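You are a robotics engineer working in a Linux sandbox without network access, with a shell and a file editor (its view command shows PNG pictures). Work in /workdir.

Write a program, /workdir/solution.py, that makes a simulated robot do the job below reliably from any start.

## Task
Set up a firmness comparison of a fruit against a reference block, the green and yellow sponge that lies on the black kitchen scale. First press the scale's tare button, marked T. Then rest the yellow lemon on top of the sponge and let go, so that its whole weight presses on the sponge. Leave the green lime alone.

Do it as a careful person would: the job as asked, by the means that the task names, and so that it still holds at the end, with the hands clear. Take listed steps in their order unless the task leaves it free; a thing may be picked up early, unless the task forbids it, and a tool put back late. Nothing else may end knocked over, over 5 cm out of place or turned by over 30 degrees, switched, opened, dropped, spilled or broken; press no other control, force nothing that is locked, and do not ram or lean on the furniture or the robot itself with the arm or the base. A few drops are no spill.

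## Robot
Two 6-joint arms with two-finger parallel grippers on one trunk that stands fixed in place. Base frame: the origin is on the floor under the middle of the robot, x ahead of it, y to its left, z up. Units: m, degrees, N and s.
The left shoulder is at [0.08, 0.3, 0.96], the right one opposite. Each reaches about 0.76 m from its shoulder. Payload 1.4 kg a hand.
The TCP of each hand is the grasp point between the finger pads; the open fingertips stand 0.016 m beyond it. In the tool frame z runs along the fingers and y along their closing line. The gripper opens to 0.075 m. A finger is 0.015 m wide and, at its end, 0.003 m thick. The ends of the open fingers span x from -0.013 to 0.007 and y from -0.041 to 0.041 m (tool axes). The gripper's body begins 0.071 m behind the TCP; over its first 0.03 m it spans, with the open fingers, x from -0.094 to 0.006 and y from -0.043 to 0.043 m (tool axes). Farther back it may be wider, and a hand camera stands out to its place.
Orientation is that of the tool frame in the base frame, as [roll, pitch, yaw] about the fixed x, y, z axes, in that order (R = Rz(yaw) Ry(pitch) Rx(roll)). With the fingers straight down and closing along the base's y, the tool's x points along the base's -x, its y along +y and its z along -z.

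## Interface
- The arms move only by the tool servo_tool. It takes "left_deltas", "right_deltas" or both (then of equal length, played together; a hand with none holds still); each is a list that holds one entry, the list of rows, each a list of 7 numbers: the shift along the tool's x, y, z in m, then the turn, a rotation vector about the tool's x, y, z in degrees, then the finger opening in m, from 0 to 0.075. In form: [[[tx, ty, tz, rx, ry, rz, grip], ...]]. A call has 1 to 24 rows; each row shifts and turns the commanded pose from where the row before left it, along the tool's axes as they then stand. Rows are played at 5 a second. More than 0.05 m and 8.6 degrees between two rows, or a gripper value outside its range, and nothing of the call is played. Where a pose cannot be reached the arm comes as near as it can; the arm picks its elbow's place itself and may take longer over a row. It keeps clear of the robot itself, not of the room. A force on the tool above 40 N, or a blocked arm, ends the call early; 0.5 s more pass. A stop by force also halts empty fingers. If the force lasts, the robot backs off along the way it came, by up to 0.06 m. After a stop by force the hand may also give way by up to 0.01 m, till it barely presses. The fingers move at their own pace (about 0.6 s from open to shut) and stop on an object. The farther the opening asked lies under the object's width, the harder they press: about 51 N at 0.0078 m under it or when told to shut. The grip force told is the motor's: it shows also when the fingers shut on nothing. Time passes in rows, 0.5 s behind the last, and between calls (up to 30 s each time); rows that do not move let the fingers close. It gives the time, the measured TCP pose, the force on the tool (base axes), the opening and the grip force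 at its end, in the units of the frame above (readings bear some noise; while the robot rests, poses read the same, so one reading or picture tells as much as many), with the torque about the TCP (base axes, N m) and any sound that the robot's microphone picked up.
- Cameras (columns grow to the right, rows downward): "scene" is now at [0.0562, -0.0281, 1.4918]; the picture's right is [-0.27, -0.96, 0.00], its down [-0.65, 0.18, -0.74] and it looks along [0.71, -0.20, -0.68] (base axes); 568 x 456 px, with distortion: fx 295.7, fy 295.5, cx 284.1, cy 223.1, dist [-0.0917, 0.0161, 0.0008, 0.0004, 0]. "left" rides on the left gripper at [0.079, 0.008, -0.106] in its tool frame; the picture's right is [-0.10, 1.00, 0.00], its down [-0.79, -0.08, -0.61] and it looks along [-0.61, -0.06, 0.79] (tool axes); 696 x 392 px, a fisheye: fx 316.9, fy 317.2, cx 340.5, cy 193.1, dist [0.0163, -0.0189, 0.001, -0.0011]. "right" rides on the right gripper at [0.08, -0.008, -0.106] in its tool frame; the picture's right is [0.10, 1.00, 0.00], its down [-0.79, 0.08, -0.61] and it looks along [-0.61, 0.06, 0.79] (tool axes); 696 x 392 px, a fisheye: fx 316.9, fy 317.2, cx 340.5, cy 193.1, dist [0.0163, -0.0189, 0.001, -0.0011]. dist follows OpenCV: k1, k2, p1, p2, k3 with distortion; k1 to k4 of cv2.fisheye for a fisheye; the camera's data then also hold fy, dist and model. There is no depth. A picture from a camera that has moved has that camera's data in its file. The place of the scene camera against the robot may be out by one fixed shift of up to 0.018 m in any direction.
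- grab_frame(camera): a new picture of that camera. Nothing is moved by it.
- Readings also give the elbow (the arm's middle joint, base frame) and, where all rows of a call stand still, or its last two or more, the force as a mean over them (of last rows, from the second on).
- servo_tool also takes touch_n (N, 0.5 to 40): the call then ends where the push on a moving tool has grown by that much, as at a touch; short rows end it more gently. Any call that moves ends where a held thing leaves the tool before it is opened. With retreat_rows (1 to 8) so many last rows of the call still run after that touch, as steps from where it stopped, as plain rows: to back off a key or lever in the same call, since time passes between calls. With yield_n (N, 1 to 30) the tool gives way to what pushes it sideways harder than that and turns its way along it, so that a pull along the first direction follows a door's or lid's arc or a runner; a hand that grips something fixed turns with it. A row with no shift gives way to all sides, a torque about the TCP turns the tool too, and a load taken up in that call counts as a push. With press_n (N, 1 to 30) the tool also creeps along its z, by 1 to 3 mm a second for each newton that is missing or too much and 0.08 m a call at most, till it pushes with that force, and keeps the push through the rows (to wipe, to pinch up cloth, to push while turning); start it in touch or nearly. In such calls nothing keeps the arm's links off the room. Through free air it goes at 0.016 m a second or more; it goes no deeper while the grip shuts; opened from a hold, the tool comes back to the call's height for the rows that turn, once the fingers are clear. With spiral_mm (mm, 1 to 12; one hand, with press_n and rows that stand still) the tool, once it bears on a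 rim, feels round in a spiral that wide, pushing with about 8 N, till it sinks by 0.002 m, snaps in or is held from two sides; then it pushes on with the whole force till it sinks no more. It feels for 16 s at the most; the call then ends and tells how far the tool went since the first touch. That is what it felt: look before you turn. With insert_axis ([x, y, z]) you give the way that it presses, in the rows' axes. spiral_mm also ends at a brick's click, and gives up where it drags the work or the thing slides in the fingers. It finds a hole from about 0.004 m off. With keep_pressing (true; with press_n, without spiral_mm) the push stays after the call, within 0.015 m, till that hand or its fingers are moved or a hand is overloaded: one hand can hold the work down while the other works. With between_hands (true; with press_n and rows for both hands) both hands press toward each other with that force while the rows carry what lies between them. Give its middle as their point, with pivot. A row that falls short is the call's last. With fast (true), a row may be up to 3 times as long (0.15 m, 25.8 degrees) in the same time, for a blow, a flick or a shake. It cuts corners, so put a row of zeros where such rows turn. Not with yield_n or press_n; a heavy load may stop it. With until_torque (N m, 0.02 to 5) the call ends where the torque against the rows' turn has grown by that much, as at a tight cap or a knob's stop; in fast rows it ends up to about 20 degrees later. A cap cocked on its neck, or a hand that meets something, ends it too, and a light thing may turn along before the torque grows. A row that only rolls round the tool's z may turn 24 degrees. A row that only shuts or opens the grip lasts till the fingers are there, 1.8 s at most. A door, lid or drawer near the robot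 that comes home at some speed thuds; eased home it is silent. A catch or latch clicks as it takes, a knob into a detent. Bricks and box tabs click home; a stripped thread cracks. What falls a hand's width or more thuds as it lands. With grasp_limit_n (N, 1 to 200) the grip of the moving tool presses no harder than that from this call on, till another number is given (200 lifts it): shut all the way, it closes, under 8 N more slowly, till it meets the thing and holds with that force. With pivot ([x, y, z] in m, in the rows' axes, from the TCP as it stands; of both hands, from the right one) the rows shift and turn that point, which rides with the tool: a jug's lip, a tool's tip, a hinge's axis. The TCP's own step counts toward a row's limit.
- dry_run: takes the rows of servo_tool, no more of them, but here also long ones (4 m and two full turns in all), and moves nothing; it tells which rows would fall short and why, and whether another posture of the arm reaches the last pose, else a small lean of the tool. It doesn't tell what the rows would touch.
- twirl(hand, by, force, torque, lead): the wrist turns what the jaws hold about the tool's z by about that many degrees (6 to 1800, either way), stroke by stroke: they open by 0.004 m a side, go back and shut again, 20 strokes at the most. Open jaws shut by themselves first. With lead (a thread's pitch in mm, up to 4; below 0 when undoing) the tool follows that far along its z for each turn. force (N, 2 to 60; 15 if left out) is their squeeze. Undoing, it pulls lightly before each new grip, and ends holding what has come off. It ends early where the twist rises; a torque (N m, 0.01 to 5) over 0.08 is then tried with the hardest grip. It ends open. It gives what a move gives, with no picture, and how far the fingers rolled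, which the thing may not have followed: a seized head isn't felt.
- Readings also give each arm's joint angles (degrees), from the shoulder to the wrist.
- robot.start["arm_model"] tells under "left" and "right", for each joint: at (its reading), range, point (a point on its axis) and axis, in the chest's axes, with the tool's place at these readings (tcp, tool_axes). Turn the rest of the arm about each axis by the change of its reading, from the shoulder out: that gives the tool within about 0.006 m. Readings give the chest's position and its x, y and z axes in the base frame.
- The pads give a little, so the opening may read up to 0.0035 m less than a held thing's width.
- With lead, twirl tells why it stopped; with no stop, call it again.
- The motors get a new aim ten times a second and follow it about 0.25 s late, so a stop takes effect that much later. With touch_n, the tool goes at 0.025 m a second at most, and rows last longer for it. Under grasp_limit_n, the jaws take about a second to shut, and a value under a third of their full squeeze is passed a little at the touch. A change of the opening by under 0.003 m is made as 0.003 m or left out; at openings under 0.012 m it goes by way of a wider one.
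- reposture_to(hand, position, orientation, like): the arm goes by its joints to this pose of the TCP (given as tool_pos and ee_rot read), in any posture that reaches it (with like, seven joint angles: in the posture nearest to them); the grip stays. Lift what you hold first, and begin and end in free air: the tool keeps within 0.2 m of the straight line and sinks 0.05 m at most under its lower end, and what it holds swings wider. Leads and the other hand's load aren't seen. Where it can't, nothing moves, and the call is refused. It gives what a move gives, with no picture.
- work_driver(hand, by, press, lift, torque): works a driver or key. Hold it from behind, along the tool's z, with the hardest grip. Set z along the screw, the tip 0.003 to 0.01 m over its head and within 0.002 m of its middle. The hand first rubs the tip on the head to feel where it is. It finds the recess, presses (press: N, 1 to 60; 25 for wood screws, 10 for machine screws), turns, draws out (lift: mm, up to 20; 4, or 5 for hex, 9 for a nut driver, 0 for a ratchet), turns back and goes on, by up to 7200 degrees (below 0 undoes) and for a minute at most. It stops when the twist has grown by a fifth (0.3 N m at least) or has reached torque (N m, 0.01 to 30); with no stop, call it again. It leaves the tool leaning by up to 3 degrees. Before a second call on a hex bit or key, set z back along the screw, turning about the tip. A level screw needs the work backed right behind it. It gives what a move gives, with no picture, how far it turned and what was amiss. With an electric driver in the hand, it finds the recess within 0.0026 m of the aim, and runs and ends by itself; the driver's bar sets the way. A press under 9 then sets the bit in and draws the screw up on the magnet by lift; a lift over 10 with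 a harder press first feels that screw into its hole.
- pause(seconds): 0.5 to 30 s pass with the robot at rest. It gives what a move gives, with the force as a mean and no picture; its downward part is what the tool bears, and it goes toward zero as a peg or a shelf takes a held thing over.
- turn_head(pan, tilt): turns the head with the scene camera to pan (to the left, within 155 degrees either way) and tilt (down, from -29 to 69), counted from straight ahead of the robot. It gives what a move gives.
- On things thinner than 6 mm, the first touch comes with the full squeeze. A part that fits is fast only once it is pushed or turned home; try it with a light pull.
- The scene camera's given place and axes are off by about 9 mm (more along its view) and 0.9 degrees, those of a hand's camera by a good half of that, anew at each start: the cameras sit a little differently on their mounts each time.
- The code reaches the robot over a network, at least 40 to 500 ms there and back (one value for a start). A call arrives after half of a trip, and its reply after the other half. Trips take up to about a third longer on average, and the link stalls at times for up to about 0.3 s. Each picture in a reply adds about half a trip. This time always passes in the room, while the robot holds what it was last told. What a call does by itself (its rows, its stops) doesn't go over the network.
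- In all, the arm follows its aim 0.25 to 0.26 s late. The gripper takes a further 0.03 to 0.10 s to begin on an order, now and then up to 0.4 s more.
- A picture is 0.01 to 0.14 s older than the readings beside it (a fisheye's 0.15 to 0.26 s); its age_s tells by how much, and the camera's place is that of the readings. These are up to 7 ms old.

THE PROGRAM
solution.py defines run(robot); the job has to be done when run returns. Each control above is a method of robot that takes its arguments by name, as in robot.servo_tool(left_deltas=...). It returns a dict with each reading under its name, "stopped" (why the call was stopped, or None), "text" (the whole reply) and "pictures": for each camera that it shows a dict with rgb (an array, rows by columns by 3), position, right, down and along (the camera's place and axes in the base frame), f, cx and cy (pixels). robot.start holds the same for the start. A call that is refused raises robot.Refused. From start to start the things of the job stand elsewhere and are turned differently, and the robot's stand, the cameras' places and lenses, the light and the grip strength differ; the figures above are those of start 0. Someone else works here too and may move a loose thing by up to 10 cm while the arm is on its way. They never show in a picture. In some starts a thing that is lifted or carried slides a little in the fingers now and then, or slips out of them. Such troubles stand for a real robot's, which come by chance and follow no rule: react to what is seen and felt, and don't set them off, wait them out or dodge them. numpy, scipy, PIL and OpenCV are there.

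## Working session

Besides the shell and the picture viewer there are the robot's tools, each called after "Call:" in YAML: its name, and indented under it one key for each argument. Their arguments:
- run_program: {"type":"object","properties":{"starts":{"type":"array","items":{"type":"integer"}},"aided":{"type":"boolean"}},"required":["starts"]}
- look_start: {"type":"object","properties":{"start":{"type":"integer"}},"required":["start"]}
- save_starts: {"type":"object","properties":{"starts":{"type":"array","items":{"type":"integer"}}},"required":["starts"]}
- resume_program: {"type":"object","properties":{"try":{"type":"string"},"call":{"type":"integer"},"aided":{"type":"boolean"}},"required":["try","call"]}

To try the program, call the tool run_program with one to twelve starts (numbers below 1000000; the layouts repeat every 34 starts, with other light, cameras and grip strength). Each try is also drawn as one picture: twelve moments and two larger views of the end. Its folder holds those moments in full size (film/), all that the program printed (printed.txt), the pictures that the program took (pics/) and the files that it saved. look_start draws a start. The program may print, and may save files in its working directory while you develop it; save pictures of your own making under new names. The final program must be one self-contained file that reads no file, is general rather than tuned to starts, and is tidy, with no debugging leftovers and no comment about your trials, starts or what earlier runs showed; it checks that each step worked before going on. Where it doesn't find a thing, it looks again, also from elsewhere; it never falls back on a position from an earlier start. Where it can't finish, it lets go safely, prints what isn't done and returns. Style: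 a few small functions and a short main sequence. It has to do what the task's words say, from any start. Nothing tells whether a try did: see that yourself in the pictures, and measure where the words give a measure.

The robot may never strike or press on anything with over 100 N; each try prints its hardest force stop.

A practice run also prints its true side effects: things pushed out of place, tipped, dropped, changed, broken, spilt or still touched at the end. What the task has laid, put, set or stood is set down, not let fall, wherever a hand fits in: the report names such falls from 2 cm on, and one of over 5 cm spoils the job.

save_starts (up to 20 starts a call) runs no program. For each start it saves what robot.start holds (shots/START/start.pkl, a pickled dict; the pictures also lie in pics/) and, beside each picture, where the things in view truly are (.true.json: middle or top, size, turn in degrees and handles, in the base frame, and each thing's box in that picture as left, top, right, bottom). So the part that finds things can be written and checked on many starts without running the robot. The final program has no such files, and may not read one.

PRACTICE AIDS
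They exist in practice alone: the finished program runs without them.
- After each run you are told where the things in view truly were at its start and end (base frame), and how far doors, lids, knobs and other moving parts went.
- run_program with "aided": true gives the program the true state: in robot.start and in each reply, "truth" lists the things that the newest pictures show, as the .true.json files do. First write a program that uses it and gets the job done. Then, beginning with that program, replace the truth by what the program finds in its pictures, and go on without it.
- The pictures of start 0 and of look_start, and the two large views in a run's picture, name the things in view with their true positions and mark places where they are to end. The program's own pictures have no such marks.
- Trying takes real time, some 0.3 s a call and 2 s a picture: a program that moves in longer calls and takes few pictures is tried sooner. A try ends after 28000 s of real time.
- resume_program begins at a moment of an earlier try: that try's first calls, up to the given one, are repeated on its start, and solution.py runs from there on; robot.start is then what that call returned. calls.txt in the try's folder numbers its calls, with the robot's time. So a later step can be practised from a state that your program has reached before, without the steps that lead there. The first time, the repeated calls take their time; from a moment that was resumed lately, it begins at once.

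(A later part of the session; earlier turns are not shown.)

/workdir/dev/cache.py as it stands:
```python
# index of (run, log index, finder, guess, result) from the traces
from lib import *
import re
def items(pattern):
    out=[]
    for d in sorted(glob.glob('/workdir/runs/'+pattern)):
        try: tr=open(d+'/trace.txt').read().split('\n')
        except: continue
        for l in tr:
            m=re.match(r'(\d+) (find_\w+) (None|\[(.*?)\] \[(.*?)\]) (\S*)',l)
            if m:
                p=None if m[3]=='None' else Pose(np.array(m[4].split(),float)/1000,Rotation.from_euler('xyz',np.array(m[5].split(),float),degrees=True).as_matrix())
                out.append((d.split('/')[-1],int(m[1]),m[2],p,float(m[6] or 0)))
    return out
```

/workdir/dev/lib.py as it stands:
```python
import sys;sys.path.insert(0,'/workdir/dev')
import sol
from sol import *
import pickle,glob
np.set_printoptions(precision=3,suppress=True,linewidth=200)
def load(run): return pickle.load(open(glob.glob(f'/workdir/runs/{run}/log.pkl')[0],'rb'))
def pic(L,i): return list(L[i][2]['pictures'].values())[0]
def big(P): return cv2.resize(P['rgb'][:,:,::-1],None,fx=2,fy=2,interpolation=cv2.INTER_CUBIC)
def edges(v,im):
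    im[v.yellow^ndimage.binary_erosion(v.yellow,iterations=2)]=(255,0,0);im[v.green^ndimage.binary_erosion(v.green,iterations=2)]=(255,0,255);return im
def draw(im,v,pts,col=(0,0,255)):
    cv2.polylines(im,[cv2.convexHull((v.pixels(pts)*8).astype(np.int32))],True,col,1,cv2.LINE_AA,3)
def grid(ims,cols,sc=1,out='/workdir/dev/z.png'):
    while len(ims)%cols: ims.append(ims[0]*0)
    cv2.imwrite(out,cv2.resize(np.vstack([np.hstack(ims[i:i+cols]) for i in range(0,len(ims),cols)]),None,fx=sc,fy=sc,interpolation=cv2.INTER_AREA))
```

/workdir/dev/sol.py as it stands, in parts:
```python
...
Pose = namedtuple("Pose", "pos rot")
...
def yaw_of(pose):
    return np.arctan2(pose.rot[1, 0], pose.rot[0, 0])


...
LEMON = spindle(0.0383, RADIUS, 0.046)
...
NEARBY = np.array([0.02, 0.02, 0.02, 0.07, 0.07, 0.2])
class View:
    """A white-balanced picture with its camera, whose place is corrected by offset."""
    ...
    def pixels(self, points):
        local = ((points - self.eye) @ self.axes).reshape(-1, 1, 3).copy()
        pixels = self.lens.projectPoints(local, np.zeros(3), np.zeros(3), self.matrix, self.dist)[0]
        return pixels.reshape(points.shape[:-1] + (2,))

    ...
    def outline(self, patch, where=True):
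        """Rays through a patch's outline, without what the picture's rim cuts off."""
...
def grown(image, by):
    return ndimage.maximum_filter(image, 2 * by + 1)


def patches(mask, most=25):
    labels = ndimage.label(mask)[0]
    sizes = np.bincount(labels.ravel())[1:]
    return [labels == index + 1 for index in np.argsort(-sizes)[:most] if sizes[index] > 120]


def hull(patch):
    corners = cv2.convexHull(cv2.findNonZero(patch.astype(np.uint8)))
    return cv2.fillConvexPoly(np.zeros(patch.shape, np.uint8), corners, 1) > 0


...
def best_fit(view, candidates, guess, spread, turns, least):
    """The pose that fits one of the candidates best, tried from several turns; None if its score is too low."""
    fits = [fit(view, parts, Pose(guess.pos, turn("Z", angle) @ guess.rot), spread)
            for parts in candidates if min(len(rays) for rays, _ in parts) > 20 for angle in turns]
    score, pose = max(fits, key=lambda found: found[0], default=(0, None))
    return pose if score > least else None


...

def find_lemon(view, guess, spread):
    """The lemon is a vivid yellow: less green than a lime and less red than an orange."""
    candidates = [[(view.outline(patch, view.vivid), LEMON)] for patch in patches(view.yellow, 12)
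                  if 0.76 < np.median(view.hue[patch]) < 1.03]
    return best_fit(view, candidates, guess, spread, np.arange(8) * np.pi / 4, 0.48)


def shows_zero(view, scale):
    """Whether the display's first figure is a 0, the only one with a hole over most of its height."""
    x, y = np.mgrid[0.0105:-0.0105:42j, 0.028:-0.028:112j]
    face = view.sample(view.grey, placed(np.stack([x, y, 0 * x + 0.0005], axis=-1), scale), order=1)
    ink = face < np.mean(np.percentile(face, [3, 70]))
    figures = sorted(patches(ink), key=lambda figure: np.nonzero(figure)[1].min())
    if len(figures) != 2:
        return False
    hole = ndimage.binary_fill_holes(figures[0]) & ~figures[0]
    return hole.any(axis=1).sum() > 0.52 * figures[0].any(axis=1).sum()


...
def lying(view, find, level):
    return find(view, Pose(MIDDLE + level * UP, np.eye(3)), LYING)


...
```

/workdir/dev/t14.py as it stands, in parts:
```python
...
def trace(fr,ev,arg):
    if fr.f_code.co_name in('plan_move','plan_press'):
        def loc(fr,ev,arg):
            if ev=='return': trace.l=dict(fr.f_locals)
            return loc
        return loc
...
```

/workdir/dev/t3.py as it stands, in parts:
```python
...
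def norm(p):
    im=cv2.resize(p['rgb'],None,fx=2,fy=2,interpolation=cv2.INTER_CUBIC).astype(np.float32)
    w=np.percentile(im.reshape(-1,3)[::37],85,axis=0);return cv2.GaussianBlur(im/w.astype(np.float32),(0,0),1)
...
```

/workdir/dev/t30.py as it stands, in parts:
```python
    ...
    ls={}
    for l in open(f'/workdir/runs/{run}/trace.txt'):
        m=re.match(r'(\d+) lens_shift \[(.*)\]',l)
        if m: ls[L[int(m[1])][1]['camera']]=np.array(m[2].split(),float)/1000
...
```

```bash
cd /workdir; for s in 9 22; do echo == $s; grep -vE "^\S+ +\[text\]" runs/012_start$s/trace.txt | awk '$1>=28' | cut -c1-150; done | head -230
```

```text
== 9
28 find_scale [488.8 219.7 928.6] [ 1. -1.  1.] 0.96
28 find_sponge [596.  220.9 960. ] [ 0. -1. -1.] 0.65
28 find_lemon [519.8  -5.3 987.9] [-0.  0. 24.] 0.79
28 find_lemon [547.5  -5.5 957.1] [ 0.  0. 34.] 0.98
28 find_lemon [564.5  -5.7 939. ] [-0. -0. 38.] 0.92
30 find_scale [483.5 195.1 928.7] [ 1. -1.  1.] 0.96
30 find_sponge [590.5 196.8 960. ] [ 0. -1. -1.] 0.66
30 find_lemon [514.4 -29.7 987.9] [-0.  0. 24.] 0.78
30 find_lemon [542.2 -29.9 957.1] [ 0.  0. 34.] 0.98
30 find_lemon [559.2 -30.1 939. ] [-0. -0. 38.] 0.93
30 plan_move left (5, 50) None (0, 50) 
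32    left t 77.5 pos [ 455.    -3.8 1171.2] lag [-5.   0.6 -1.5] F [0.3, -2.3, 0.7] w 0.075 0.2
33    left t 79.5 pos [487.8 -36.8 997.8] lag [-2.7 -0.7  0.9] F [2.4, -2.7, 1.9] w 0.075 0.2
34 find_lemon [560.7 -23.1 940.8] [-0. -0. 38.] 0.97
35    left t 82.1 pos [516.8 -25.1 976.9] lag [-4.6  1.   1.7] F [-4.4, 3.8, -1.5] w 0.075 0.1
36    left t 83.3 pos [519.1 -27.1 975.9] lag [-4.3  0.7  1.4] F [-4.6, 4.8, -2.1] w 0.075 0.0
37 find_lemon [564.2 -23.3 939.5] [  -0.   -1. -139.] 0.98
38    left t 86.0 pos [545.  -23.8 955.9] lag [-4.4  1.8  1.7] F [-6.2, 5.5, -1.8] w 0.075 0.0
39 find_lemon [544.4 -27.3 939.9] [-0. -1. -8.] 0.93
40    left t 88.3 pos [548.7 -27.9 946.7] lag [-0.1  1.2  8.6] F [3.9, -4.5, 3.3] w 0.075 0.0
41    left t 89.4 pos [544.7 -25.9 930.3] lag [ 0.2  2.7 -1. ] F [6.7, -5.9, 2.8] w 0.075 0.0
42    left t 90.6 pos [543.7 -26.6 936.4] lag [-0.5  3.4 -4.5] F [-1.9, 1.6, -2.1] w 0.075 0.0
43 find_lemon [557.2 -28.5 940.1] [  -0.   -2. -150.] 0.86
43 in_hand [-11.4  -3.    7.7] [152.  46. -38.] 
45    left t 101.2 pos [ 242.6  483.6 1159. ] lag [ 0.1  1.1 -1.2] F [0.7, -0.8, -0.7] w 0.075 0.0
46    reposture 102.3 [ 0.7  0.3 -1.3]
48 find_scale [483.5 195.2 928.7] [ 1. -1.  1.] 0.96
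48 find_sponge [590.7 197.3 960. ] [ 0. -1. -1.] 0.65
48 find_lemon [514.6 -29.7 987.9] [ 0.  0. 24.] 0.78
48 find_lemon [542.2 -29.9 957. ] [ 0.  0. 34.] 0.98
48 find_lemon [559.1 -30.1 939. ] [-0. -0. 38.] 0.93
48 plan_move left (5, 50) None (0, 50) 
50    left t 115.9 pos [ 455.1   -3.5 1170. ] lag [-4.9  0.9 -2.7] F [-4.9, 5.5, -6.7] w 0.075 0.2
51    left t 117.9 pos [ 487.7  -37.6 1000.7] lag [-2.8 -1.5  3.9] F [3.4, -3.0, 2.9] w 0.075 0.1
52 find_lemon [560.9 -23.1 940.5] [ 0. -1. 39.] 0.97
53    left t 120.7 pos [519.1 -24.9 977.5] lag [-2.6  0.4  5.5] F [-1.5, 1.2, 1.5] w 0.075 0.1
54    left t 121.8 pos [519.1 -25.6 974.6] lag [-2.4  1.6  4.2] F [-3.1, 2.4, 0.0] w 0.075 0.0
55 find_lemon [560.5 -23.9 939.8] [-0. -1. 38.] 0.98
56    left t 124.2 pos [539.9 -26.  953.4] lag [-3.9  1.2  1.7] F [-7.0, 5.7, -1.6] w 0.075 0.1
57    left t 125.4 pos [543.2 -27.  956.4] lag [-2.1 -0.3  2.2] F [-7.3, 6.5, -1.9] w 0.075 0.1
58    left t 126.5 pos [542.4 -26.2 953.6] lag [-1.2 -0.9 -0. ] F [1.8, -4.1, 1.9] w 0.075 0.0
59 find_lemon [545.5 -27.7 939.3] [-0. -1. -8.] 0.94
60    left t 128.8 pos [544.6 -27.7 945.9] lag [-2.  -1.   6.5] F [3.9, -4.8, 1.6] w 0.075 0.1
61    left t 129.9 pos [545.9 -28.  941.2] lag [-1.6 -1.3  8.4] F [-0.9, -0.7, 2.1] w 0.075 0.0
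62 find_lemon [563.2 -28.6 939.8] [ -0.  -4. -38.] 0.83
62 in_hand [-9.8 -2.1 14.2] [ 142.  -31. -127.] 
64    left t 140.6 pos [ 242.7  481.3 1159.1] lag [ 0.2 -1.2 -1.1] F [1.7, -1.2, -0.7] w 0.075 0.2
65    reposture 141.7 [ 0.2 -1.  -1.1]
67 find_scale [483.5 195.1 928.7] [ 1. -1.  1.] 0.97
67 find_sponge [590.5 196.8 960. ] [ 0. -1.  1.] 0.66
67 find_lemon [514.7 -29.7 987.9] [-0.  0. 25.] 0.78
67 find_lemon [542.3 -29.9 957. ] [ 0.  0. 34.] 0.98
67 find_lemon [559.3 -30.1 939. ] [-0. -0. 38.] 0.93
67 plan_move left (5, 50) None (0, 50) 
69    left t 154.9 pos [ 456.5   -3.8 1171.3] lag [-3.6  0.6 -1.5] F [-4.1, 5.2, -5.5] w 0.075 0.0
70    left t 156.8 pos [487.  -37.3 999.2] lag [-3.6 -1.2  2.3] F [-1.9, 0.9, -0.1] w 0.075 0.0
71 find_lemon [560.5 -22.9 940.3] [-0. -1. 38.] 0.97
72    left t 159.7 pos [518.7 -25.7 977.6] lag [-3.4 -0.3  4.3] F [-3.1, 2.3, -0.2] w 0.075 0.1
73    left t 160.9 pos [519.3 -26.2 977.6] lag [-2.6  0.1  6.2] F [-3.5, 3.7, 0.4] w 0.075 0.0
74    left t 162.0 pos [519.6 -27.1 976.7] lag [-1.5 -0.3  7.3] F [-2.6, 1.7, 0.8] w 0.075 0.1
75 find_lemon [560.  -24.1 939.6] [-0. -1. 38.] 0.98
76    left t 164.4 pos [537.7 -24.4 948.6] lag [-4.7  1.   0.2] F [-5.3, 4.9, -1.2] w 0.075 0.1
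77    left t 165.5 pos [543.  -27.8 958.7] lag [-2.6 -1.   3.2] F [-2.9, 3.0, -1.5] w 0.075 0.1
78    left t 166.7 pos [541.9 -25.9 952.8] lag [-1.6 -1.2  0.3] F [2.3, -2.7, 1.6] w 0.075 0.1
79 find_lemon [546.5 -27.8 939.4] [-0. -1. -8.] 0.94
80    left t 169.0 pos [546.4 -28.  948.1] lag [-1.7 -1.3  9. ] F [-1.7, 0.8, 1.1] w 0.075 0.0
81    left t 170.2 pos [546.1 -27.  938.7] lag [-2.1 -0.5  8.3] F [0.5, -0.8, 1.6] w 0.075 0.0
82 find_lemon [548.5 -28.5 938.5] [ -0.  -1. -12.] 0.85
82 in_hand [-1.2 -1.7  1.9] [ 161.  -46. -154.] 
83    left t 174.1 pos [546.  -27.1 936.2] lag [-2.2 -0.6  5.8] F [-3.4, 2.9, 0.2] w 0.059 11.9
83 in_hand [-3.3 -1.6  0.4] [ 161.  -46. -154.] 
85    left t 181.9 pos [ 532.5  194.8 1016.2] lag [ -4.4  -2.  -14.6] F [6.2, -2.8, 1.9] w 0.059 10.9
86 find_lemon [ 548.1  193.6 1018. ] [  -0.   -1. -146.] 0.76
86 in_hand [-11.9  -1.2  10.2] [149.  38. -46.] 
86 find_sponge [587.7 197.8 959.7] [ 1. -0.  1.] 0.91
87    left t 184.7 pos [ 548.5  200.  1005.1] lag [-10.1  -0.6 -11. ] F [-5.9, 0.6, -3.8] w 0.059 11.3
88    left t 186.0 pos [ 554.9  198.5 1002.7] lag [-9.4 -0.8 -9.7] F [-2.6, 0.8, -0.9] w 0.059 10.9
89 find_lemon [ 570.9  197.1 1004.9] [   0.   -1. -146.] 0.78
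89 in_hand [-12.4  -1.4  10.4] [149.  39. -45.] 
89 find_sponge [588.  197.2 959.3] [ 0. -0. -0.] 0.88
90    left t 188.3 pos [566.5 198.2 989.3] lag [-10.1  -0.9 -10. ] F [-5.2, 0.8, -2.6] w 0.059 11.1
92    left t 193.6 pos [576.  197.3 980.2] lag [ 1.5 -0.3 -1. ] F [-1.1, 0.0, 1.3] w 0.0732 0.1
93    left t 196.6 pos [ 511.   198.8 1032.6] lag [ 5.4  1.2 -6.5] F [4.5, 0.4, 1.9] w 0.0732 0.1
95    left t 204.9 pos [ 243.9  481.5 1154.4] lag [ 1.4 -1.  -5.8] F [0.6, -2.9, -1.7] w 0.0732 0.0
96    reposture 206.0 [ 0.4 -0.5 -0.8]
98 find_scale [483.5 195.1 928.6] [ 1. -1.  1.] 0.86
98 find_sponge [589.5 196.  959.5] [-0. -0.  1.] 0.77
98 find_lemon [489.  173.5 988. ] [ -0.   0. -90.] 0.99
98 find_lemon [519.4 186.4 957.1] [ -0.   0. -90.] 0.99
98 plan_move left (40, 38) None (0, 38) 
100    left t 219.7 pos [ 432.2  172.8 1167.9] lag [-1.9 -0.7  0.8] F [-3.7, 1.9, -4.6] w 0.0732 0.0
101    left t 221.6 pos [ 476.1  149.3 1031.2] lag [-0.9 -1.5  3.1] F [-1.3, -0.2, -0.1] w 0.0732 0.0
102 find_lemon None 0.00
104    left t 232.4 pos [ 243.9  480.9 1161. ] lag [ 1.4 -1.6  0.8] F [1.5, -1.0, 1.7] w 0.0732 0.0
105    reposture 233.6 [ 0.5 -0.5  0.9]
107 find_scale [483.5 195.1 928.6] [ 1. -1.  1.] 0.86
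107 find_sponge [589.1 196.1 959.5] [-0. -0.  1.] 0.76
107 find_lemon [489.  172.9 988. ] [ -0.   0. -90.] 0.99
107 find_lemon [519.4 185.8 957.1] [ -0.   0. -90.] 0.99
107 plan_move left (40, 38) None (0, 38) 
109    left t 247.5 pos [ 432.2  173.1 1167. ] lag [-1.9  0.2 -0.1] F [-3.3, 1.3, -3.7] w 0.0732 0.2
110    left t 249.6 pos [ 475.6  149.3 1033.3] lag [-1.3 -0.9  5.2] F [0.8, 0.2, 1.2] w 0.0732 0.1
111 find_lemon None 0.00
113    left t 260.4 pos [ 243.7  480.7 1161.4] lag [ 1.2 -1.8  1.2] F [-0.2, -1.6, -0.6] w 0.0732 0.0
114    reposture 261.6 [-0.1 -0.6  1. ]
116 find_scale [483.5 195.1 928.6] [ 1. -1.  1.] 0.86
116 find_sponge [589.3 195.9 959.6] [-0. -0.  1.] 0.78
116 find_lemon [489.  172.4 988.1] [ -0.   0. -90.] 0.99
116 find_lemon [519.5 185.3 957.1] [ -0.   0. -90.] 0.99
116 plan_move left (-45, 30) None (0, 38) 
117    left t 272.0 pos [ 433.3  226.  1170.8] lag [-4.1  2.4 -1.6] F [-3.9, -0.2, -5.0] w 0.0732 0.0
118    left t 274.0 pos [ 486.7  218.8 1037.5] lag [-0.9  1.7  2.4] F [0.5, 1.0, 1.9] w 0.0732 0.0
119 find_lemon [576.3 200.8 989.6] [-0.  2. 17.] 0.59
121    left t 282.4 pos [ 242.1  481.5 1161.1] lag [-0.4 -1.   0.9] F [0.8, -1.4, 1.0] w 0.0732 0.0
122    reposture 283.6 [-0.9 -0.6  0.9]
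124 find_scale [483.5 195.1 928.6] [ 1. -1.  1.] 0.86
124 find_sponge [589.2 196.  959.5] [-0. -0.  0.] 0.77
124 find_lemon [488.9 173.4 988. ] [ -0.   0. -90.] 0.99
124 find_lemon [519.4 186.5 957.1] [ -0.   0. -90.] 0.99
124 plan_move left (40, 38) None (0, 38) 
126    left t 297.5 pos [ 432.8  171.4 1167.9] lag [-1.2 -2.1  0.9] F [-5.3, 4.7, -7.9] w 0.0732 0.0
127    left t 299.7 pos [ 476.4  149.9 1030.1] lag [-0.5 -0.9  2.1] F [4.1, -3.2, 3.4] w 0.0732 0.2
128 find_lemon None 0.00
130    left t 310.6 pos [ 243.2  481.3 1160.9] lag [ 0.7 -1.2  0.7] F [0.5, -2.1, -3.8] w 0.0732 0.0
131    reposture 311.8 [ 0.  -0.6  0.7]
== 22
29    right t 56.7 pos [ 244.1 -483.7 1160.6] lag [ 1.6 -1.2  0.4] F [2.5, 0.6, 1.8] w 0.0 0.1
30    reposture 57.5 [ 1.6 -1.1  0.4]
31    right t 58.7 pos [ 243.4 -483.2 1160.3] lag [ 0.9 -0.7  0.1] F [1.1, -0.2, 1.9] w 0.0749 0.1
33 find_scale [446.8  53.9 927.9] [-0.  0. -1.] 0.95
33 find_sponge [550.9  52.  959.9] [-0. -1. -2.] 0.75
33 find_lemon [ 424.5 -221.2  987.9] [ 0.  0. 22.] 0.74
33 find_lemon [ 451.5 -235.6  956.1] [   0.   -0. -143.] 0.97
33 find_lemon [ 464.2 -243.3  939.1] [  -0.    0. -142.] 0.93
35 find_scale [449.3  73.6 927.9] [-0.  0. -1.] 0.95
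35 find_sponge [553.2  70.4 960. ] [-0. -0. -2.] 0.75
35 find_lemon [ 427.3 -201.6  987.9] [ 0.  0. 22.] 0.74
35 find_lemon [ 454.  -216.   956.2] [  -0.   -0. -143.] 0.97
35 find_lemon [ 466.7 -223.7  939.1] [  -0.    0. -142.] 0.93
35 plan_move right (35, 50) None (20, 54) 
36    right t 73.6 pos [ 378.2 -262.2 1106.7] lag [ 0.2 -1.4  0.3] F [2.4, 0.7, 2.9] w 0.0749 0.1
37    right t 75.2 pos [ 408.9 -263.   997.5] lag [-1.3  0.2  0.5] F [-2.8, 0.4, -0.5] w 0.0749 0.1
38 find_lemon [ 468.9 -228.6  941.5] [ 0.  0. 36.] 0.96
39    right t 76.9 pos [ 431.8 -253.3  974.1] lag [-4.  -0.3 -2.2] F [-4.0, -0.4, -1.6] w 0.0749 0.0
40    right t 77.6 pos [ 435.4 -252.5  977.3] lag [-3.   0.  -1.7] F [-5.4, -0.3, -2.0] w 0.0749 0.0
41 find_lemon [ 462.  -235.5  942.8] [ 0.  1. 81.] 0.97
42    right t 79.2 pos [ 450.  -246.3  965.9] lag [0.7 0.2 5.4] F [-0.4, -2.3, 2.6] w 0.0749 0.0
43    right t 79.9 pos [ 446.4 -246.4  957.3] lag [0.9 0.3 3.8] F [0.2, -0.7, 1.9] w 0.0749 0.1
44 find_lemon [ 471.2 -230.6  940.6] [  0.   1. -62.] 0.82
45    right t 81.6 pos [ 465.9 -230.7  935.6] lag [-4.4  0.2 -1.2] F [-4.2, -0.8, -0.2] w 0.0749 0.0
46    right t 82.4 pos [ 473.9 -230.5  942.4] lag [-1.7  0.3  0.6] F [-3.9, -0.5, -1.3] w 0.0749 0.1
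47    right t 83.2 pos [ 473.9 -230.6  942.5] lag [1.  0.3 2.5] F [0.0, -1.2, 0.4] w 0.0749 0.0
48 find_lemon [ 487.  -203.7  944.8] [ 0.  1. -6.] 0.94
48 in_hand [-18.5  14.5  18.7] [ 141.  -36. -125.] 
50    right t 91.2 pos [ 242.7 -481.8 1159.2] lag [ 0.2  0.7 -1. ] F [-0.1, 2.6, -2.8] w 0.0749 0.0
51    reposture 92.0 [ 0.1  0.6 -1. ]
53 find_scale [449.3  73.6 927.9] [-0.  0. -1.] 0.95
53 find_sponge [553.1  70.5 960. ] [-0. -0. -2.] 0.75
53 find_lemon [ 426.9 -201.5  988. ] [-0.  0. 20.] 0.75
53 find_lemon [ 454.2 -216.   956.2] [  -0.   -0. -145.] 0.97
53 find_lemon [ 466.8 -223.8  939.1] [  -0.    0. -143.] 0.93
53 plan_move right (35, 50) None (20, 54) 
54    right t 102.1 pos [ 378.  -262.1 1106.3] lag [-0.1 -1.2 -0.1] F [2.4, -1.3, 4.3] w 0.0749 0.1
55    right t 103.7 pos [ 409.7 -264.1  997.3] lag [-0.7 -0.8  0.4] F [-0.4, -0.2, 0.0] w 0.0749 0.0
56 find_lemon [ 466.1 -230.6  941.7] [ 0.  0. 36.] 0.94
57    right t 105.3 pos [ 430.  -253.8  978.7] lag [-2.3  0.3  2. ] F [-1.9, -1.4, 0.0] w 0.0749 0.0
58    right t 106.1 pos [ 431.3 -254.7  975.5] lag [-2.6  0.4  0.4] F [-1.1, 0.4, 0.4] w 0.0749 0.0
59 find_lemon [ 475.1 -224.9  942.6] [   0.   -0. -178.] 0.96
60    right t 107.8 pos [ 458.  -236.4  956.8] lag [-4.1 -0.1 -1.4] F [-4.8, 0.0, -1.4] w 0.0749 0.1
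61    right t 108.6 pos [ 460.9 -235.2  960. ] lag [-2.6  0.6 -0.1] F [-2.4, -0.1, 0.1] w 0.0749 0.1
62    right t 109.3 pos [ 461.  -235.5  960.1] lag [-1.1  1.   1.4] F [-1.0, -0.5, 0.2] w 0.0749 0.1
63 find_lemon [ 478.7 -213.3  939.4] [  1.   0. -85.] 0.91
64    right t 111.2 pos [ 475.1 -214.8  937. ] lag [-4.7 -0.5 -1. ] F [-4.5, -0.6, -1.3] w 0.0749 0.0
65    right t 111.9 pos [ 480.7 -213.   940.8] lag [-2.6 -0.2  0.4] F [-5.9, -0.9, -0.5] w 0.0749 0.1
66    right t 112.7 pos [ 480.6 -213.   941.1] lag [-0.7  0.1  2.2] F [1.0, -1.1, 1.4] w 0.0749 0.0
67 find_lemon [ 476.8 -207.9  944.2] [ 1.  2. 91.] 0.92
67 in_hand [-2.3  6.3 -2.1] [-134.  -27.  112.] 
68    right t 115.6 pos [ 480.7 -213.2  940.9] lag [-0.6 -0.1  2. ] F [-2.0, 0.9, 0.1] w 0.0523 12.1
68 in_hand [-2.5  6.5 -2.2] [-134.  -27.  112.] 
70    right t 124.2 pos [ 491.5   46.5 1028.9] lag [-3.4 -2.8 -6.5] F [-8.6, -9.1, -5.7] w 0.0523 11.4
71 find_lemon [ 473.2   43.  1028.9] [  -1.    0. -137.] 0.75
71 in_hand [ 11.2   3.2 -14.6] [152.  47. -34.] 
71 find_sponge [549.2  72.1 968.6] [ 2. -2. -2.] 0.91
72    right t 126.6 pos [ 546.4   69.3 1013.4] lag [-4.2 -1.1 -5.2] F [-7.7, -6.7, -5.1] w 0.0523 11.8
73    right t 127.4 pos [ 546.9   68.4 1013.5] lag [-4.5 -0.1 -4.1] F [-6.2, -5.0, -3.7] w 0.0523 11.4
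74 find_lemon [ 530.1   61.6 1012.8] [  -1.    1. -176.] 0.75
74 in_hand [ 11.4  -0.7 -14. ] [-162.   49.   24.] 
74 find_sponge [548.4  70.  967.9] [ 2. -3. -3.] 0.90
75    right t 128.8 pos [ 558.1   73.9 1001.1] lag [-4.9 -0.2 -4.1] F [-7.9, -5.2, -5.1] w 0.0523 11.3
77    right t 133.3 pos [561.3  75.5 986.1] lag [-0.5 -0.8 -6.7] F [-3.7, -2.7, -2.0] w 0.0749 0.1
78    right t 135.8 pos [ 497.3   51.8 1036.5] lag [ 3.9  0.4 -9.2] F [6.2, 5.2, 1.9] w 0.0749 0.1
80    right t 144.5 pos [ 244.9 -482.9 1156.3] lag [ 2.4 -0.4 -3.9] F [1.5, 1.8, -1.0] w 0.0749 0.0
81    reposture 145.3 [ 1.2 -0.  -1.5]
83 find_scale [449.2  73.6 927.9] [-0.  0. -1.] 0.85
83 find_sponge [552.8  74.7 959.2] [-0. -0. -1.] 0.92
83 find_lemon [544.3  70.  988.2] [ 0. -0. 40.] 0.64
```

```bash
cd /workdir/dev && cat > t33.py <<'E'
from lib import *
ims=[]
for spec in sys.argv[1:]:
    run,idx=spec.split(':')
    L=load(run)
    for i in map(int,idx.split(',')):
        P=pic(L,i); v=View(P,np.zeros(3)); im=big(P)
        T={t['name']:t for t in L[i][2].get('truth',[])}
        m=patches(v.yellow,3)
        red=(3*v.grey+v.tint)/ (2+v.hue) # approx
        if L[i][1]['camera']=='scene':
            c=v.pixels(np.array([T['lemon']['centre']]))[0].astype(int);sl=np.s_[c[1]-70:c[1]+70,c[0]-70:c[0]+70]
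        else: sl=np.s_[100:700,400:1000]
        e=im.copy();e[v.yellow^ndimage.binary_erosion(v.yellow)]=(255,0,0);e[v.vivid^ndimage.binary_erosion(v.vivid)]=(0,0,255)
        if hasattr(v,'sat'): h=cv2.applyColorMap(((v.sat-.2)/.6*255).clip(0,255).astype(np.uint8),cv2.COLORMAP_JET)
        else: h=cv2.applyColorMap(((v.tint/red-.2)/.6*255).clip(0,255).astype(np.uint8),cv2.COLORMAP_JET)
        im=np.vstack([cv2.resize(a[sl],(400,400),interpolation=cv2.INTER_AREA) for a in (e,h)])
        cv2.putText(im,run+' '+str(i),(10,30),0,0.7,(0,0,255),2); ims.append(im)
grid(ims,5,1 if len(ims)<6 else .85)
E
python3 t33.py 012_start9:37,39,43,86,98 012_start22:38,41,44,71,83
```

```text
(no output)
```

View /workdir/dev/z.png

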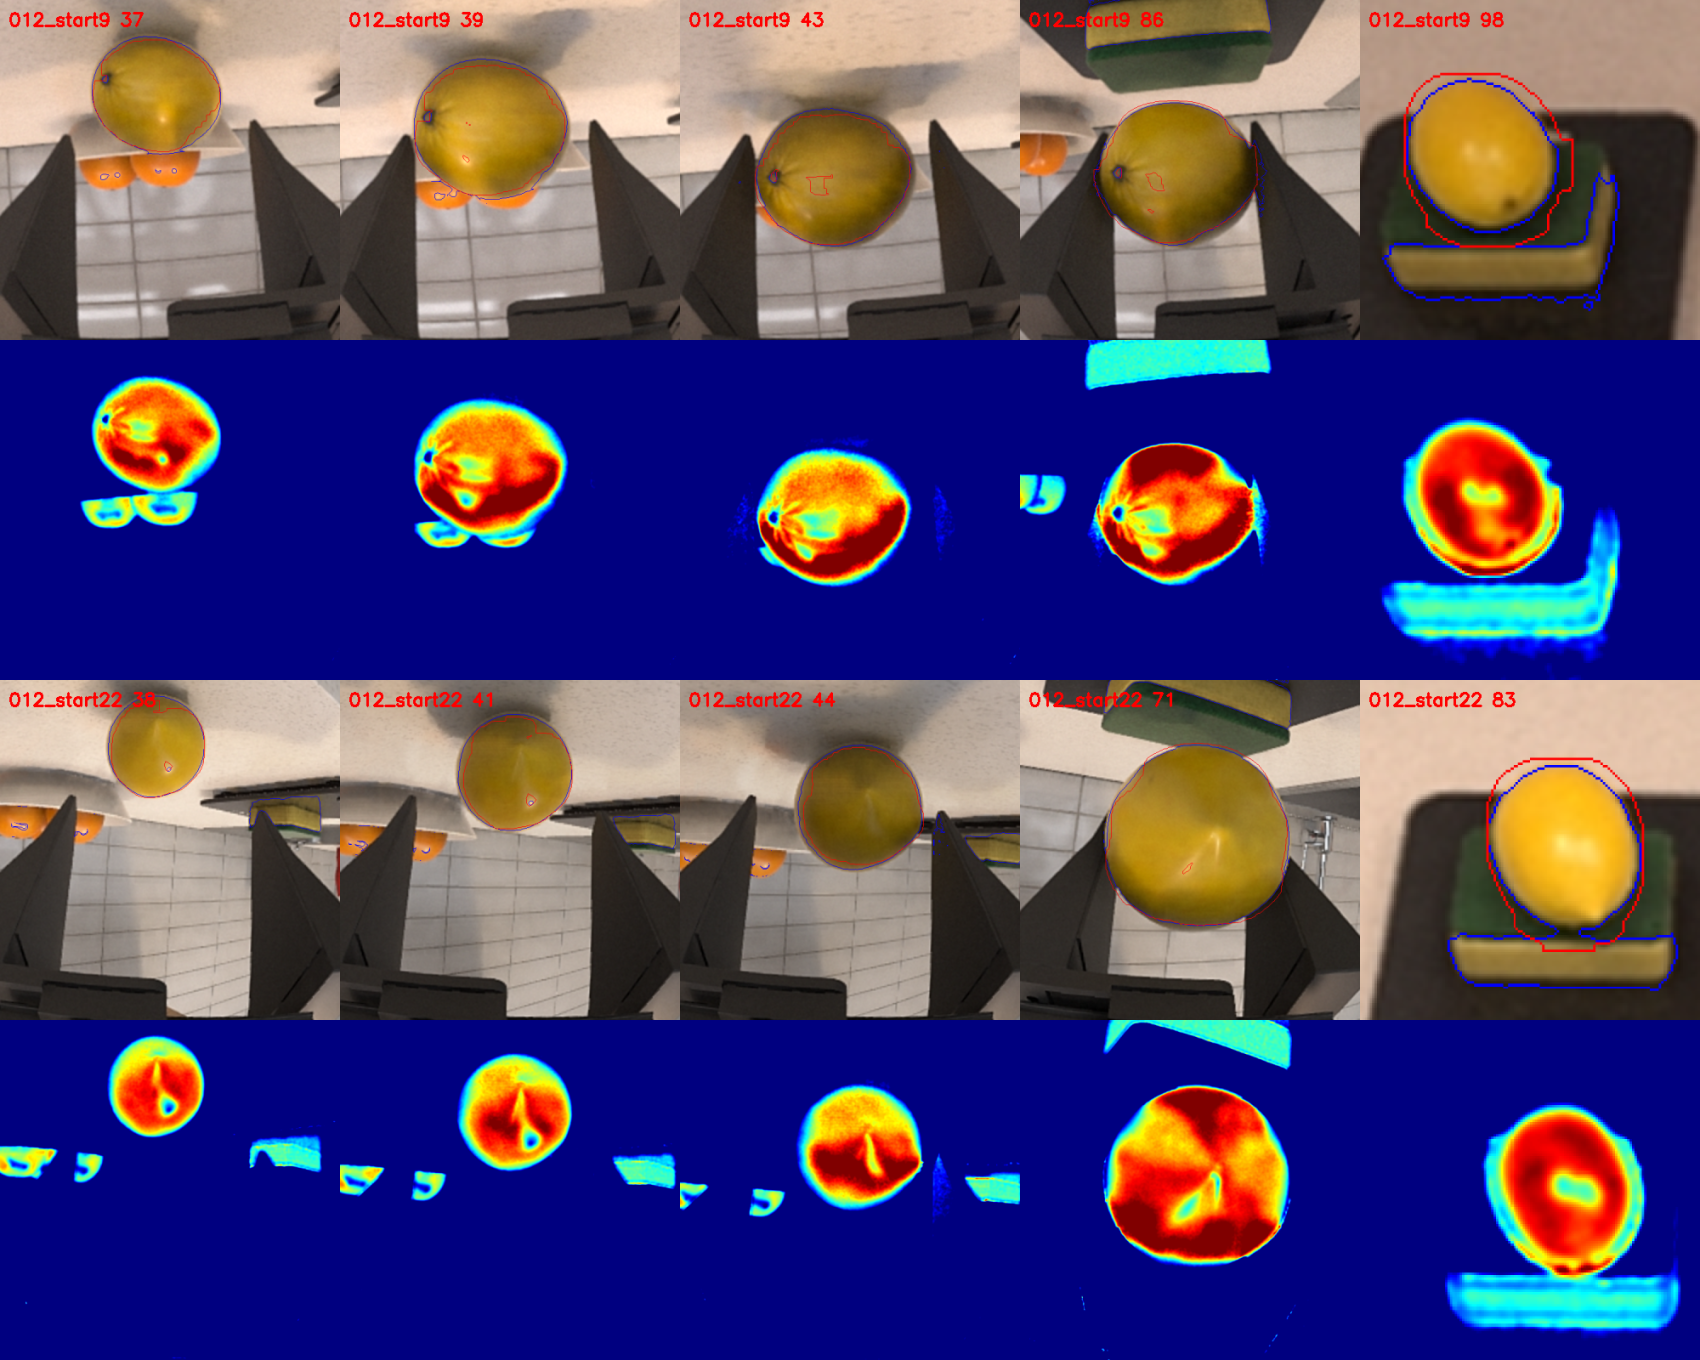

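```bash
cd /workdir/dev && python3 - <<'E'
s=open('sol.py').read()
old=s[s.index('def find_lemon'):s.index('def shows_zero')]
new='''def find_lemon(view, guess, spread):
    """The lemon has a vivid core, less green than a lime and less red than an orange, and a paler yellow rim."""
    candidates = []
    for core in patches(view.vivid, 8):
        if 0.76 < np.median(view.hue[core]) < 1.03:
            fruit = view.yellow & grown(hull(core), int(0.12 * core.sum() ** 0.5))
            candidates.append([(view.outline(fruit, ~grown(view.yellow & ~fruit, 2)), LEMON)])
    return best_fit(view, candidates, guess, spread, np.arange(8) * np.pi / 4, 0.48)


'''
open('sol.py','w').write(s.replace(old,new))
E
cat > t34.py <<'E'
# lemon fits on all logged pictures, against the truth
from cache import *
from multiprocessing import Pool
scores=[]
_fit=sol.fit
def f(*a):
    r=_fit(*a);scores.append(r[0]);return r
sol.fit=f
def job(run):
    out=[run]
    L=load(run);J=[i for i in items(run) if i[2]=='find_lemon'];ls={};seen=set();prev=None
    for l in open(f'/workdir/runs/{run}/trace.txt'):
        m=re.match(r'(\d+) lens_shift \[(.*)\]',l)
        if m: ls[L[int(m[1])][1]['camera']]=np.array(m[2].split(),float)/1000
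    for r,i,fn,p,sc in J:
        if i in seen: continue
        seen.add(i);cam=L[i][1]['camera']
        T={t['name']:t for t in L[i][2].get('truth',[])}
        if 'lemon' not in T: out.append(f'  {i} {cam} no truth');continue
        c=np.array(T['lemon']['centre']);d=np.array(T['lemon']['corners'])-c;k=np.linalg.norm(d,axis=1).argmax();ty=np.arctan2(d[k,1],d[k,0])
        if cam=='scene':
            v=View(pic(L,i),np.zeros(3));scores.clear();s=lying(v,find_lemon,c[2])
        else:
            if cam not in ls: continue
            rot=Rotation.from_euler('xyz',L[i-1][2][cam+'_ee_rot'],degrees=True).as_matrix()
            v=View(pic(L,i),rot@ls[cam]);scores.clear();s=find_lemon(v,Pose(p.pos if p else c,np.eye(3)),NEARBY)
        if s is None: out.append(f'  {i} {cam} NONE %.2f'%max(scores+[0]));continue
        out.append(f'  {i} {cam[0]} %.2f %s yaw %d'%(max(scores),((s.pos-c)*1000).round().astype(int),(np.degrees(yaw_of(s)-ty)+90)%180-90))
    return ' |'.join(out)
runs=sorted({d.split('/')[-1] for p in sys.argv[1:] for d in glob.glob('/workdir/runs/'+p)})
with Pool(2) as P:
    for o in P.imap(job,runs): print(re.sub(' +',' ',o))
E
time python3 t34.py '012*' 011_start7 011_start26 011_start25 011_start27
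```

```text
011_start25 | 6 s 0.97 [11 -8 0] yaw 0 | 29 s 0.97 [11 -8 0] yaw 0 | 31 s 0.97 [11 -8 0] yaw 0 | 35 r 0.88 [ 0 17 11] yaw -1 | 39 r 0.85 [ 2 11 11] yaw -6 | 42 r 0.76 [ 0 11 11] yaw 0 | 44 r 0.61 [ 4 12 10] yaw 70 | 48 r 0.49 [-7 11 22] yaw -11 | 51 r 0.51 [-4 9 22] yaw -12 | 61 s 0.76 [ 7 -5 1] yaw 0
011_start26 | 6 s 0.96 [-14 -4 0] yaw -1 | 28 s 0.95 [-14 -4 0] yaw -1 | 30 s 0.95 [-14 -4 0] yaw 0 | 34 r 0.91 [-3 0 1] yaw -1 | 37 r 0.84 [-3 3 2] yaw -1 | 39 r 0.83 [-3 4 1] yaw 4 | 41 r 0.75 [0 4 2] yaw -33 | 45 r 0.57 [0 2 6] yaw -35 | 47 r 0.53 [-3 5 7] yaw 8 | 55 s 0.57 [-5 -5 0] yaw 33 | 57 s 0.62 [-11 -7 0] yaw 9 | 59 s 0.61 [-5 -1 0] yaw 21 | 62 s 0.58 [-6 -5 0] yaw 27 | 64 s 0.60 [-9 -7 0] yaw 23 | 66 s 0.61 [-6 -1 0] yaw 21 | 69 s 0.60 [-7 -4 0] yaw 25 | 71 s 0.64 [-12 -6 0] yaw 8 | 73 s 0.60 [-5 -1 0] yaw 25 | 76 s 0.58 [-6 -5 0] yaw 30 | 78 s 0.61 [-12 -7 0] yaw 9 | 80 s 0.61 [-5 -1 0] yaw 22 | 83 s 0.58 [-6 -5 0] yaw 25 | 85 s 0.61 [-8 -8 0] yaw 24 | 87 s 0.60 [-6 -1 0] yaw 22 | 90 s 0.61 [-7 -4 0] yaw 24 | 92 s 0.62 [-12 -7 0] yaw 12 | 96 right NONE 0.00
011_start27 | 4 s 0.94 [ 15 -34 0] yaw 1 | 28 s 0.94 [ 15 -34 0] yaw 1 | 30 s 0.94 [ 15 -34 0] yaw 1 | 33 r 0.88 [4 4 7] yaw 0 | 36 r 0.87 [3 4 5] yaw -1 | 40 r 0.81 [3 3 3] yaw 1 | 44 r 0.74 [2 3 3] yaw 4 | 57 s 0.92 [ 14 -28 0] yaw 0 | 63 l 0.95 [ -2 -13 15] yaw -1 | 67 l 0.92 [ 0 -11 12] yaw -2 | 71 l 0.83 [ -1 -11 10] yaw -6 | 75 l 0.71 [ -1 -13 10] yaw -41 | 79 l 0.74 [ 0 -9 5] yaw 51 | 83 l 0.58 [-3 -8 10] yaw -35 | 93 s 0.75 [ 16 -25 0] yaw -28
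011_start7 | 4 s 0.99 [5 7 0] yaw -2 | 26 s 0.98 [5 7 0] yaw -3 | 28 s 0.98 [5 7 0] yaw -2 | 32 r 0.87 [ 2 8 16] yaw -6 | 36 r 0.84 [ 2 5 16] yaw -7 | 39 r 0.69 [ 0 7 15] yaw -4 | 41 r 0.68 [ 2 12 13] yaw 72 | 45 r 0.64 [-9 13 15] yaw 51 | 57 s 0.99 [4 8 0] yaw -4 | 61 r 0.92 [ 3 7 18] yaw -7 | 64 r 0.88 [ 3 5 16] yaw -9 | 66 r 0.74 [ 0 7 15] yaw -4 | 68 r 0.95 [-35 62 11] yaw -50 | 72 r 0.66 [-9 14 16] yaw 48 | 85 s 0.99 [4 8 0] yaw -4 | 89 r 0.91 [ 3 8 17] yaw -9 | 93 r 0.88 [ 5 6 16] yaw -11 | 95 r 0.88 [ 4 6 13] yaw -11 | 97 r 0.72 [ 1 7 13] yaw -12 | 101 r 0.68 [-8 12 14] yaw 25 | 113 s 0.98 [4 7 0] yaw -6 | 117 r 0.84 [ 1 9 18] yaw -8 | 120 r 0.83 [ 2 5 16] yaw -9 | 122 r 0.85 [ 2 6 14] yaw -8 | 124 r 0.98 [-34 62 10] yaw -64 | 128 r 0.68 [-7 13 14] yaw 44 | 139 s 0.98 [5 7 0] yaw -6 | 143 r 0.83 [ 1 8 18] yaw -9 | 147 r 0.83 [ 2 5 16] yaw -11 | 151 r 0.79 [ 3 5 13] yaw -12 | 154 r 0.65 [ 2 7 12] yaw -15 | 158 r 0.73 [-6 12 15] yaw 37
012_start0 | 8 s 0.98 [-20 -11 0] yaw 0 | 32 s 0.98 [-20 -11 0] yaw 0 | 34 s 0.98 [-20 -11 0] yaw 0 | 38 l 0.91 [-2 -9 16] yaw -3 | 40 l 0.85 [-2 -9 16] yaw -2 | 44 l 0.74 [ -2 -10 14] yaw -3 | 47 l 0.69 [ -1 -10 12] yaw -6 | 51 l 0.57 [-2 1 13] yaw 39 | 55 l 0.57 [-1 0 12] yaw 39 | 66 s 0.96 [-27 -15 0] yaw -5
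012_start22 | 8 s 0.93 [ -1 -18 1] yaw 0 | 33 s 0.93 [ -1 -18 1] yaw 0 | 35 s 0.92 [ -1 -18 1] yaw 0 | 38 r 0.91 [6 0 2] yaw -2 | 41 r 0.89 [4 3 4] yaw -1 | 44 r 0.81 [4 4 3] yaw 0 | 48 r 0.74 [2 6 4] yaw -1 | 53 s 0.92 [ -2 -18 1] yaw 0 | 56 r 0.89 [4 0 2] yaw -1 | 59 r 0.89 [3 2 4] yaw 0 | 63 r 0.68 [0 5 3] yaw 14 | 67 r 0.63 [2 5 4] yaw -22 | 71 r 0.58 [-3 8 7] yaw 14 | 74 r 0.58 [-2 6 8] yaw 14 | 83 s 0.57 [ 0 -14 0] yaw 18
012_start26 | 8 s 0.96 [-14 -4 0] yaw 0 | 31 s 0.96 [-14 -4 0] yaw -1 | 33 s 0.96 [-14 -4 0] yaw -1 | 37 r 0.92 [-3 0 1] yaw 0 | 41 r 0.83 [-3 3 1] yaw 0 | 45 r 0.82 [-3 3 2] yaw -2 | 49 r 0.63 [-1 1 1] yaw -6 | 54 s 0.97 [-14 -4 0] yaw -3 | 57 r 0.77 [-4 -2 2] yaw -4 | 60 r 0.66 [-4 0 3] yaw -3 | 62 r 0.67 [-3 3 1] yaw -1 | 64 r 0.70 [3 2 0] yaw -71 | 69 s 0.97 [-14 -4 0] yaw -3 | 72 r 0.75 [-4 -3 3] yaw -4 | 75 r 0.69 [-4 -1 3] yaw -4 | 77 r 0.65 [-3 3 2] yaw -1 | 79 r 0.66 [2 2 0] yaw -69 | 83 r 0.54 [-3 5 5] yaw 3 | 87 r 0.49 [-4 4 5] yaw 0 | 97 s 0.87 [-14 -5 0] yaw 4
012_start3 | 8 s 0.97 [ 3 13 0] yaw -4 | 33 s 0.97 [ 3 13 0] yaw -5 | 35 s 0.97 [ 3 13 0] yaw -4 | 41 r 0.89 [5 4 2] yaw 0 | 44 r 0.90 [5 3 1] yaw 2 | 48 r 0.83 [5 4 2] yaw 1 | 51 r 0.68 [5 4 2] yaw 9 | 63 s 0.97 [ 6 13 0] yaw -3 | 67 l 0.91 [3 1 1] yaw -2 | 71 l 0.84 [4 0 2] yaw -2 | 75 l 0.71 [6 1 2] yaw -3 | 78 l 0.71 [ 4 -3 2] yaw -86 | 82 l 0.67 [0 3 1] yaw -12 | 85 l 0.66 [ 1 -1 1] yaw -78 | 95 s 0.94 [-2 8 0] yaw 10
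012_start32 | 8 s 0.92 [24 -9 1] yaw -7 | 34 s 0.91 [24 -9 1] yaw -7 | 36 s 0.92 [23 -9 0] yaw -9 | 40 r 0.93 [ 2 -9 -6] yaw -7 | 44 r 0.86 [ 4 -6 -2] yaw -8 | 48 r 0.72 [ 6 -4 -3] yaw -4 | 51 r 0.73 [ 6 -4 -3] yaw -8 | 56 s 0.92 [24 -9 1] yaw -7 | 60 r 0.94 [ 3 -9 -3] yaw -7 | 64 r 0.88 [ 3 -7 -1] yaw -8 | 67 r 0.76 [ 5 -5 -2] yaw -6 | 70 r 0.69 [ 5 -5 -2] yaw -16 | 74 r 0.64 [ 6 -1 -7] yaw -43 | 78 r 0.68 [ 3 1 -7] yaw 40 | 87 s 0.80 [18 -2 0] yaw 13multiprocessing.pool.RemoteTraceback: 
"""
Traceback (most recent call last):
  File "/workdir/dev/t34.py", line 17, in job
    seen.add(i);cam=L[i][1]['camera']
                    ~~~~~~~^^^^^^^^^^
KeyError: 'camera'
"""

The above exception was the direct cause of the following exception:

Traceback (most recent call last):
  File "/workdir/dev/t34.py", line 32, in <module>
    for o in P.imap(job,runs): print(re.sub(' +',' ',o))
             ~~~~~~^^^^^^^^^^
KeyError: 'camera'

real	0m23.138s
user	0m44.513s
sys	0m1.155s
```

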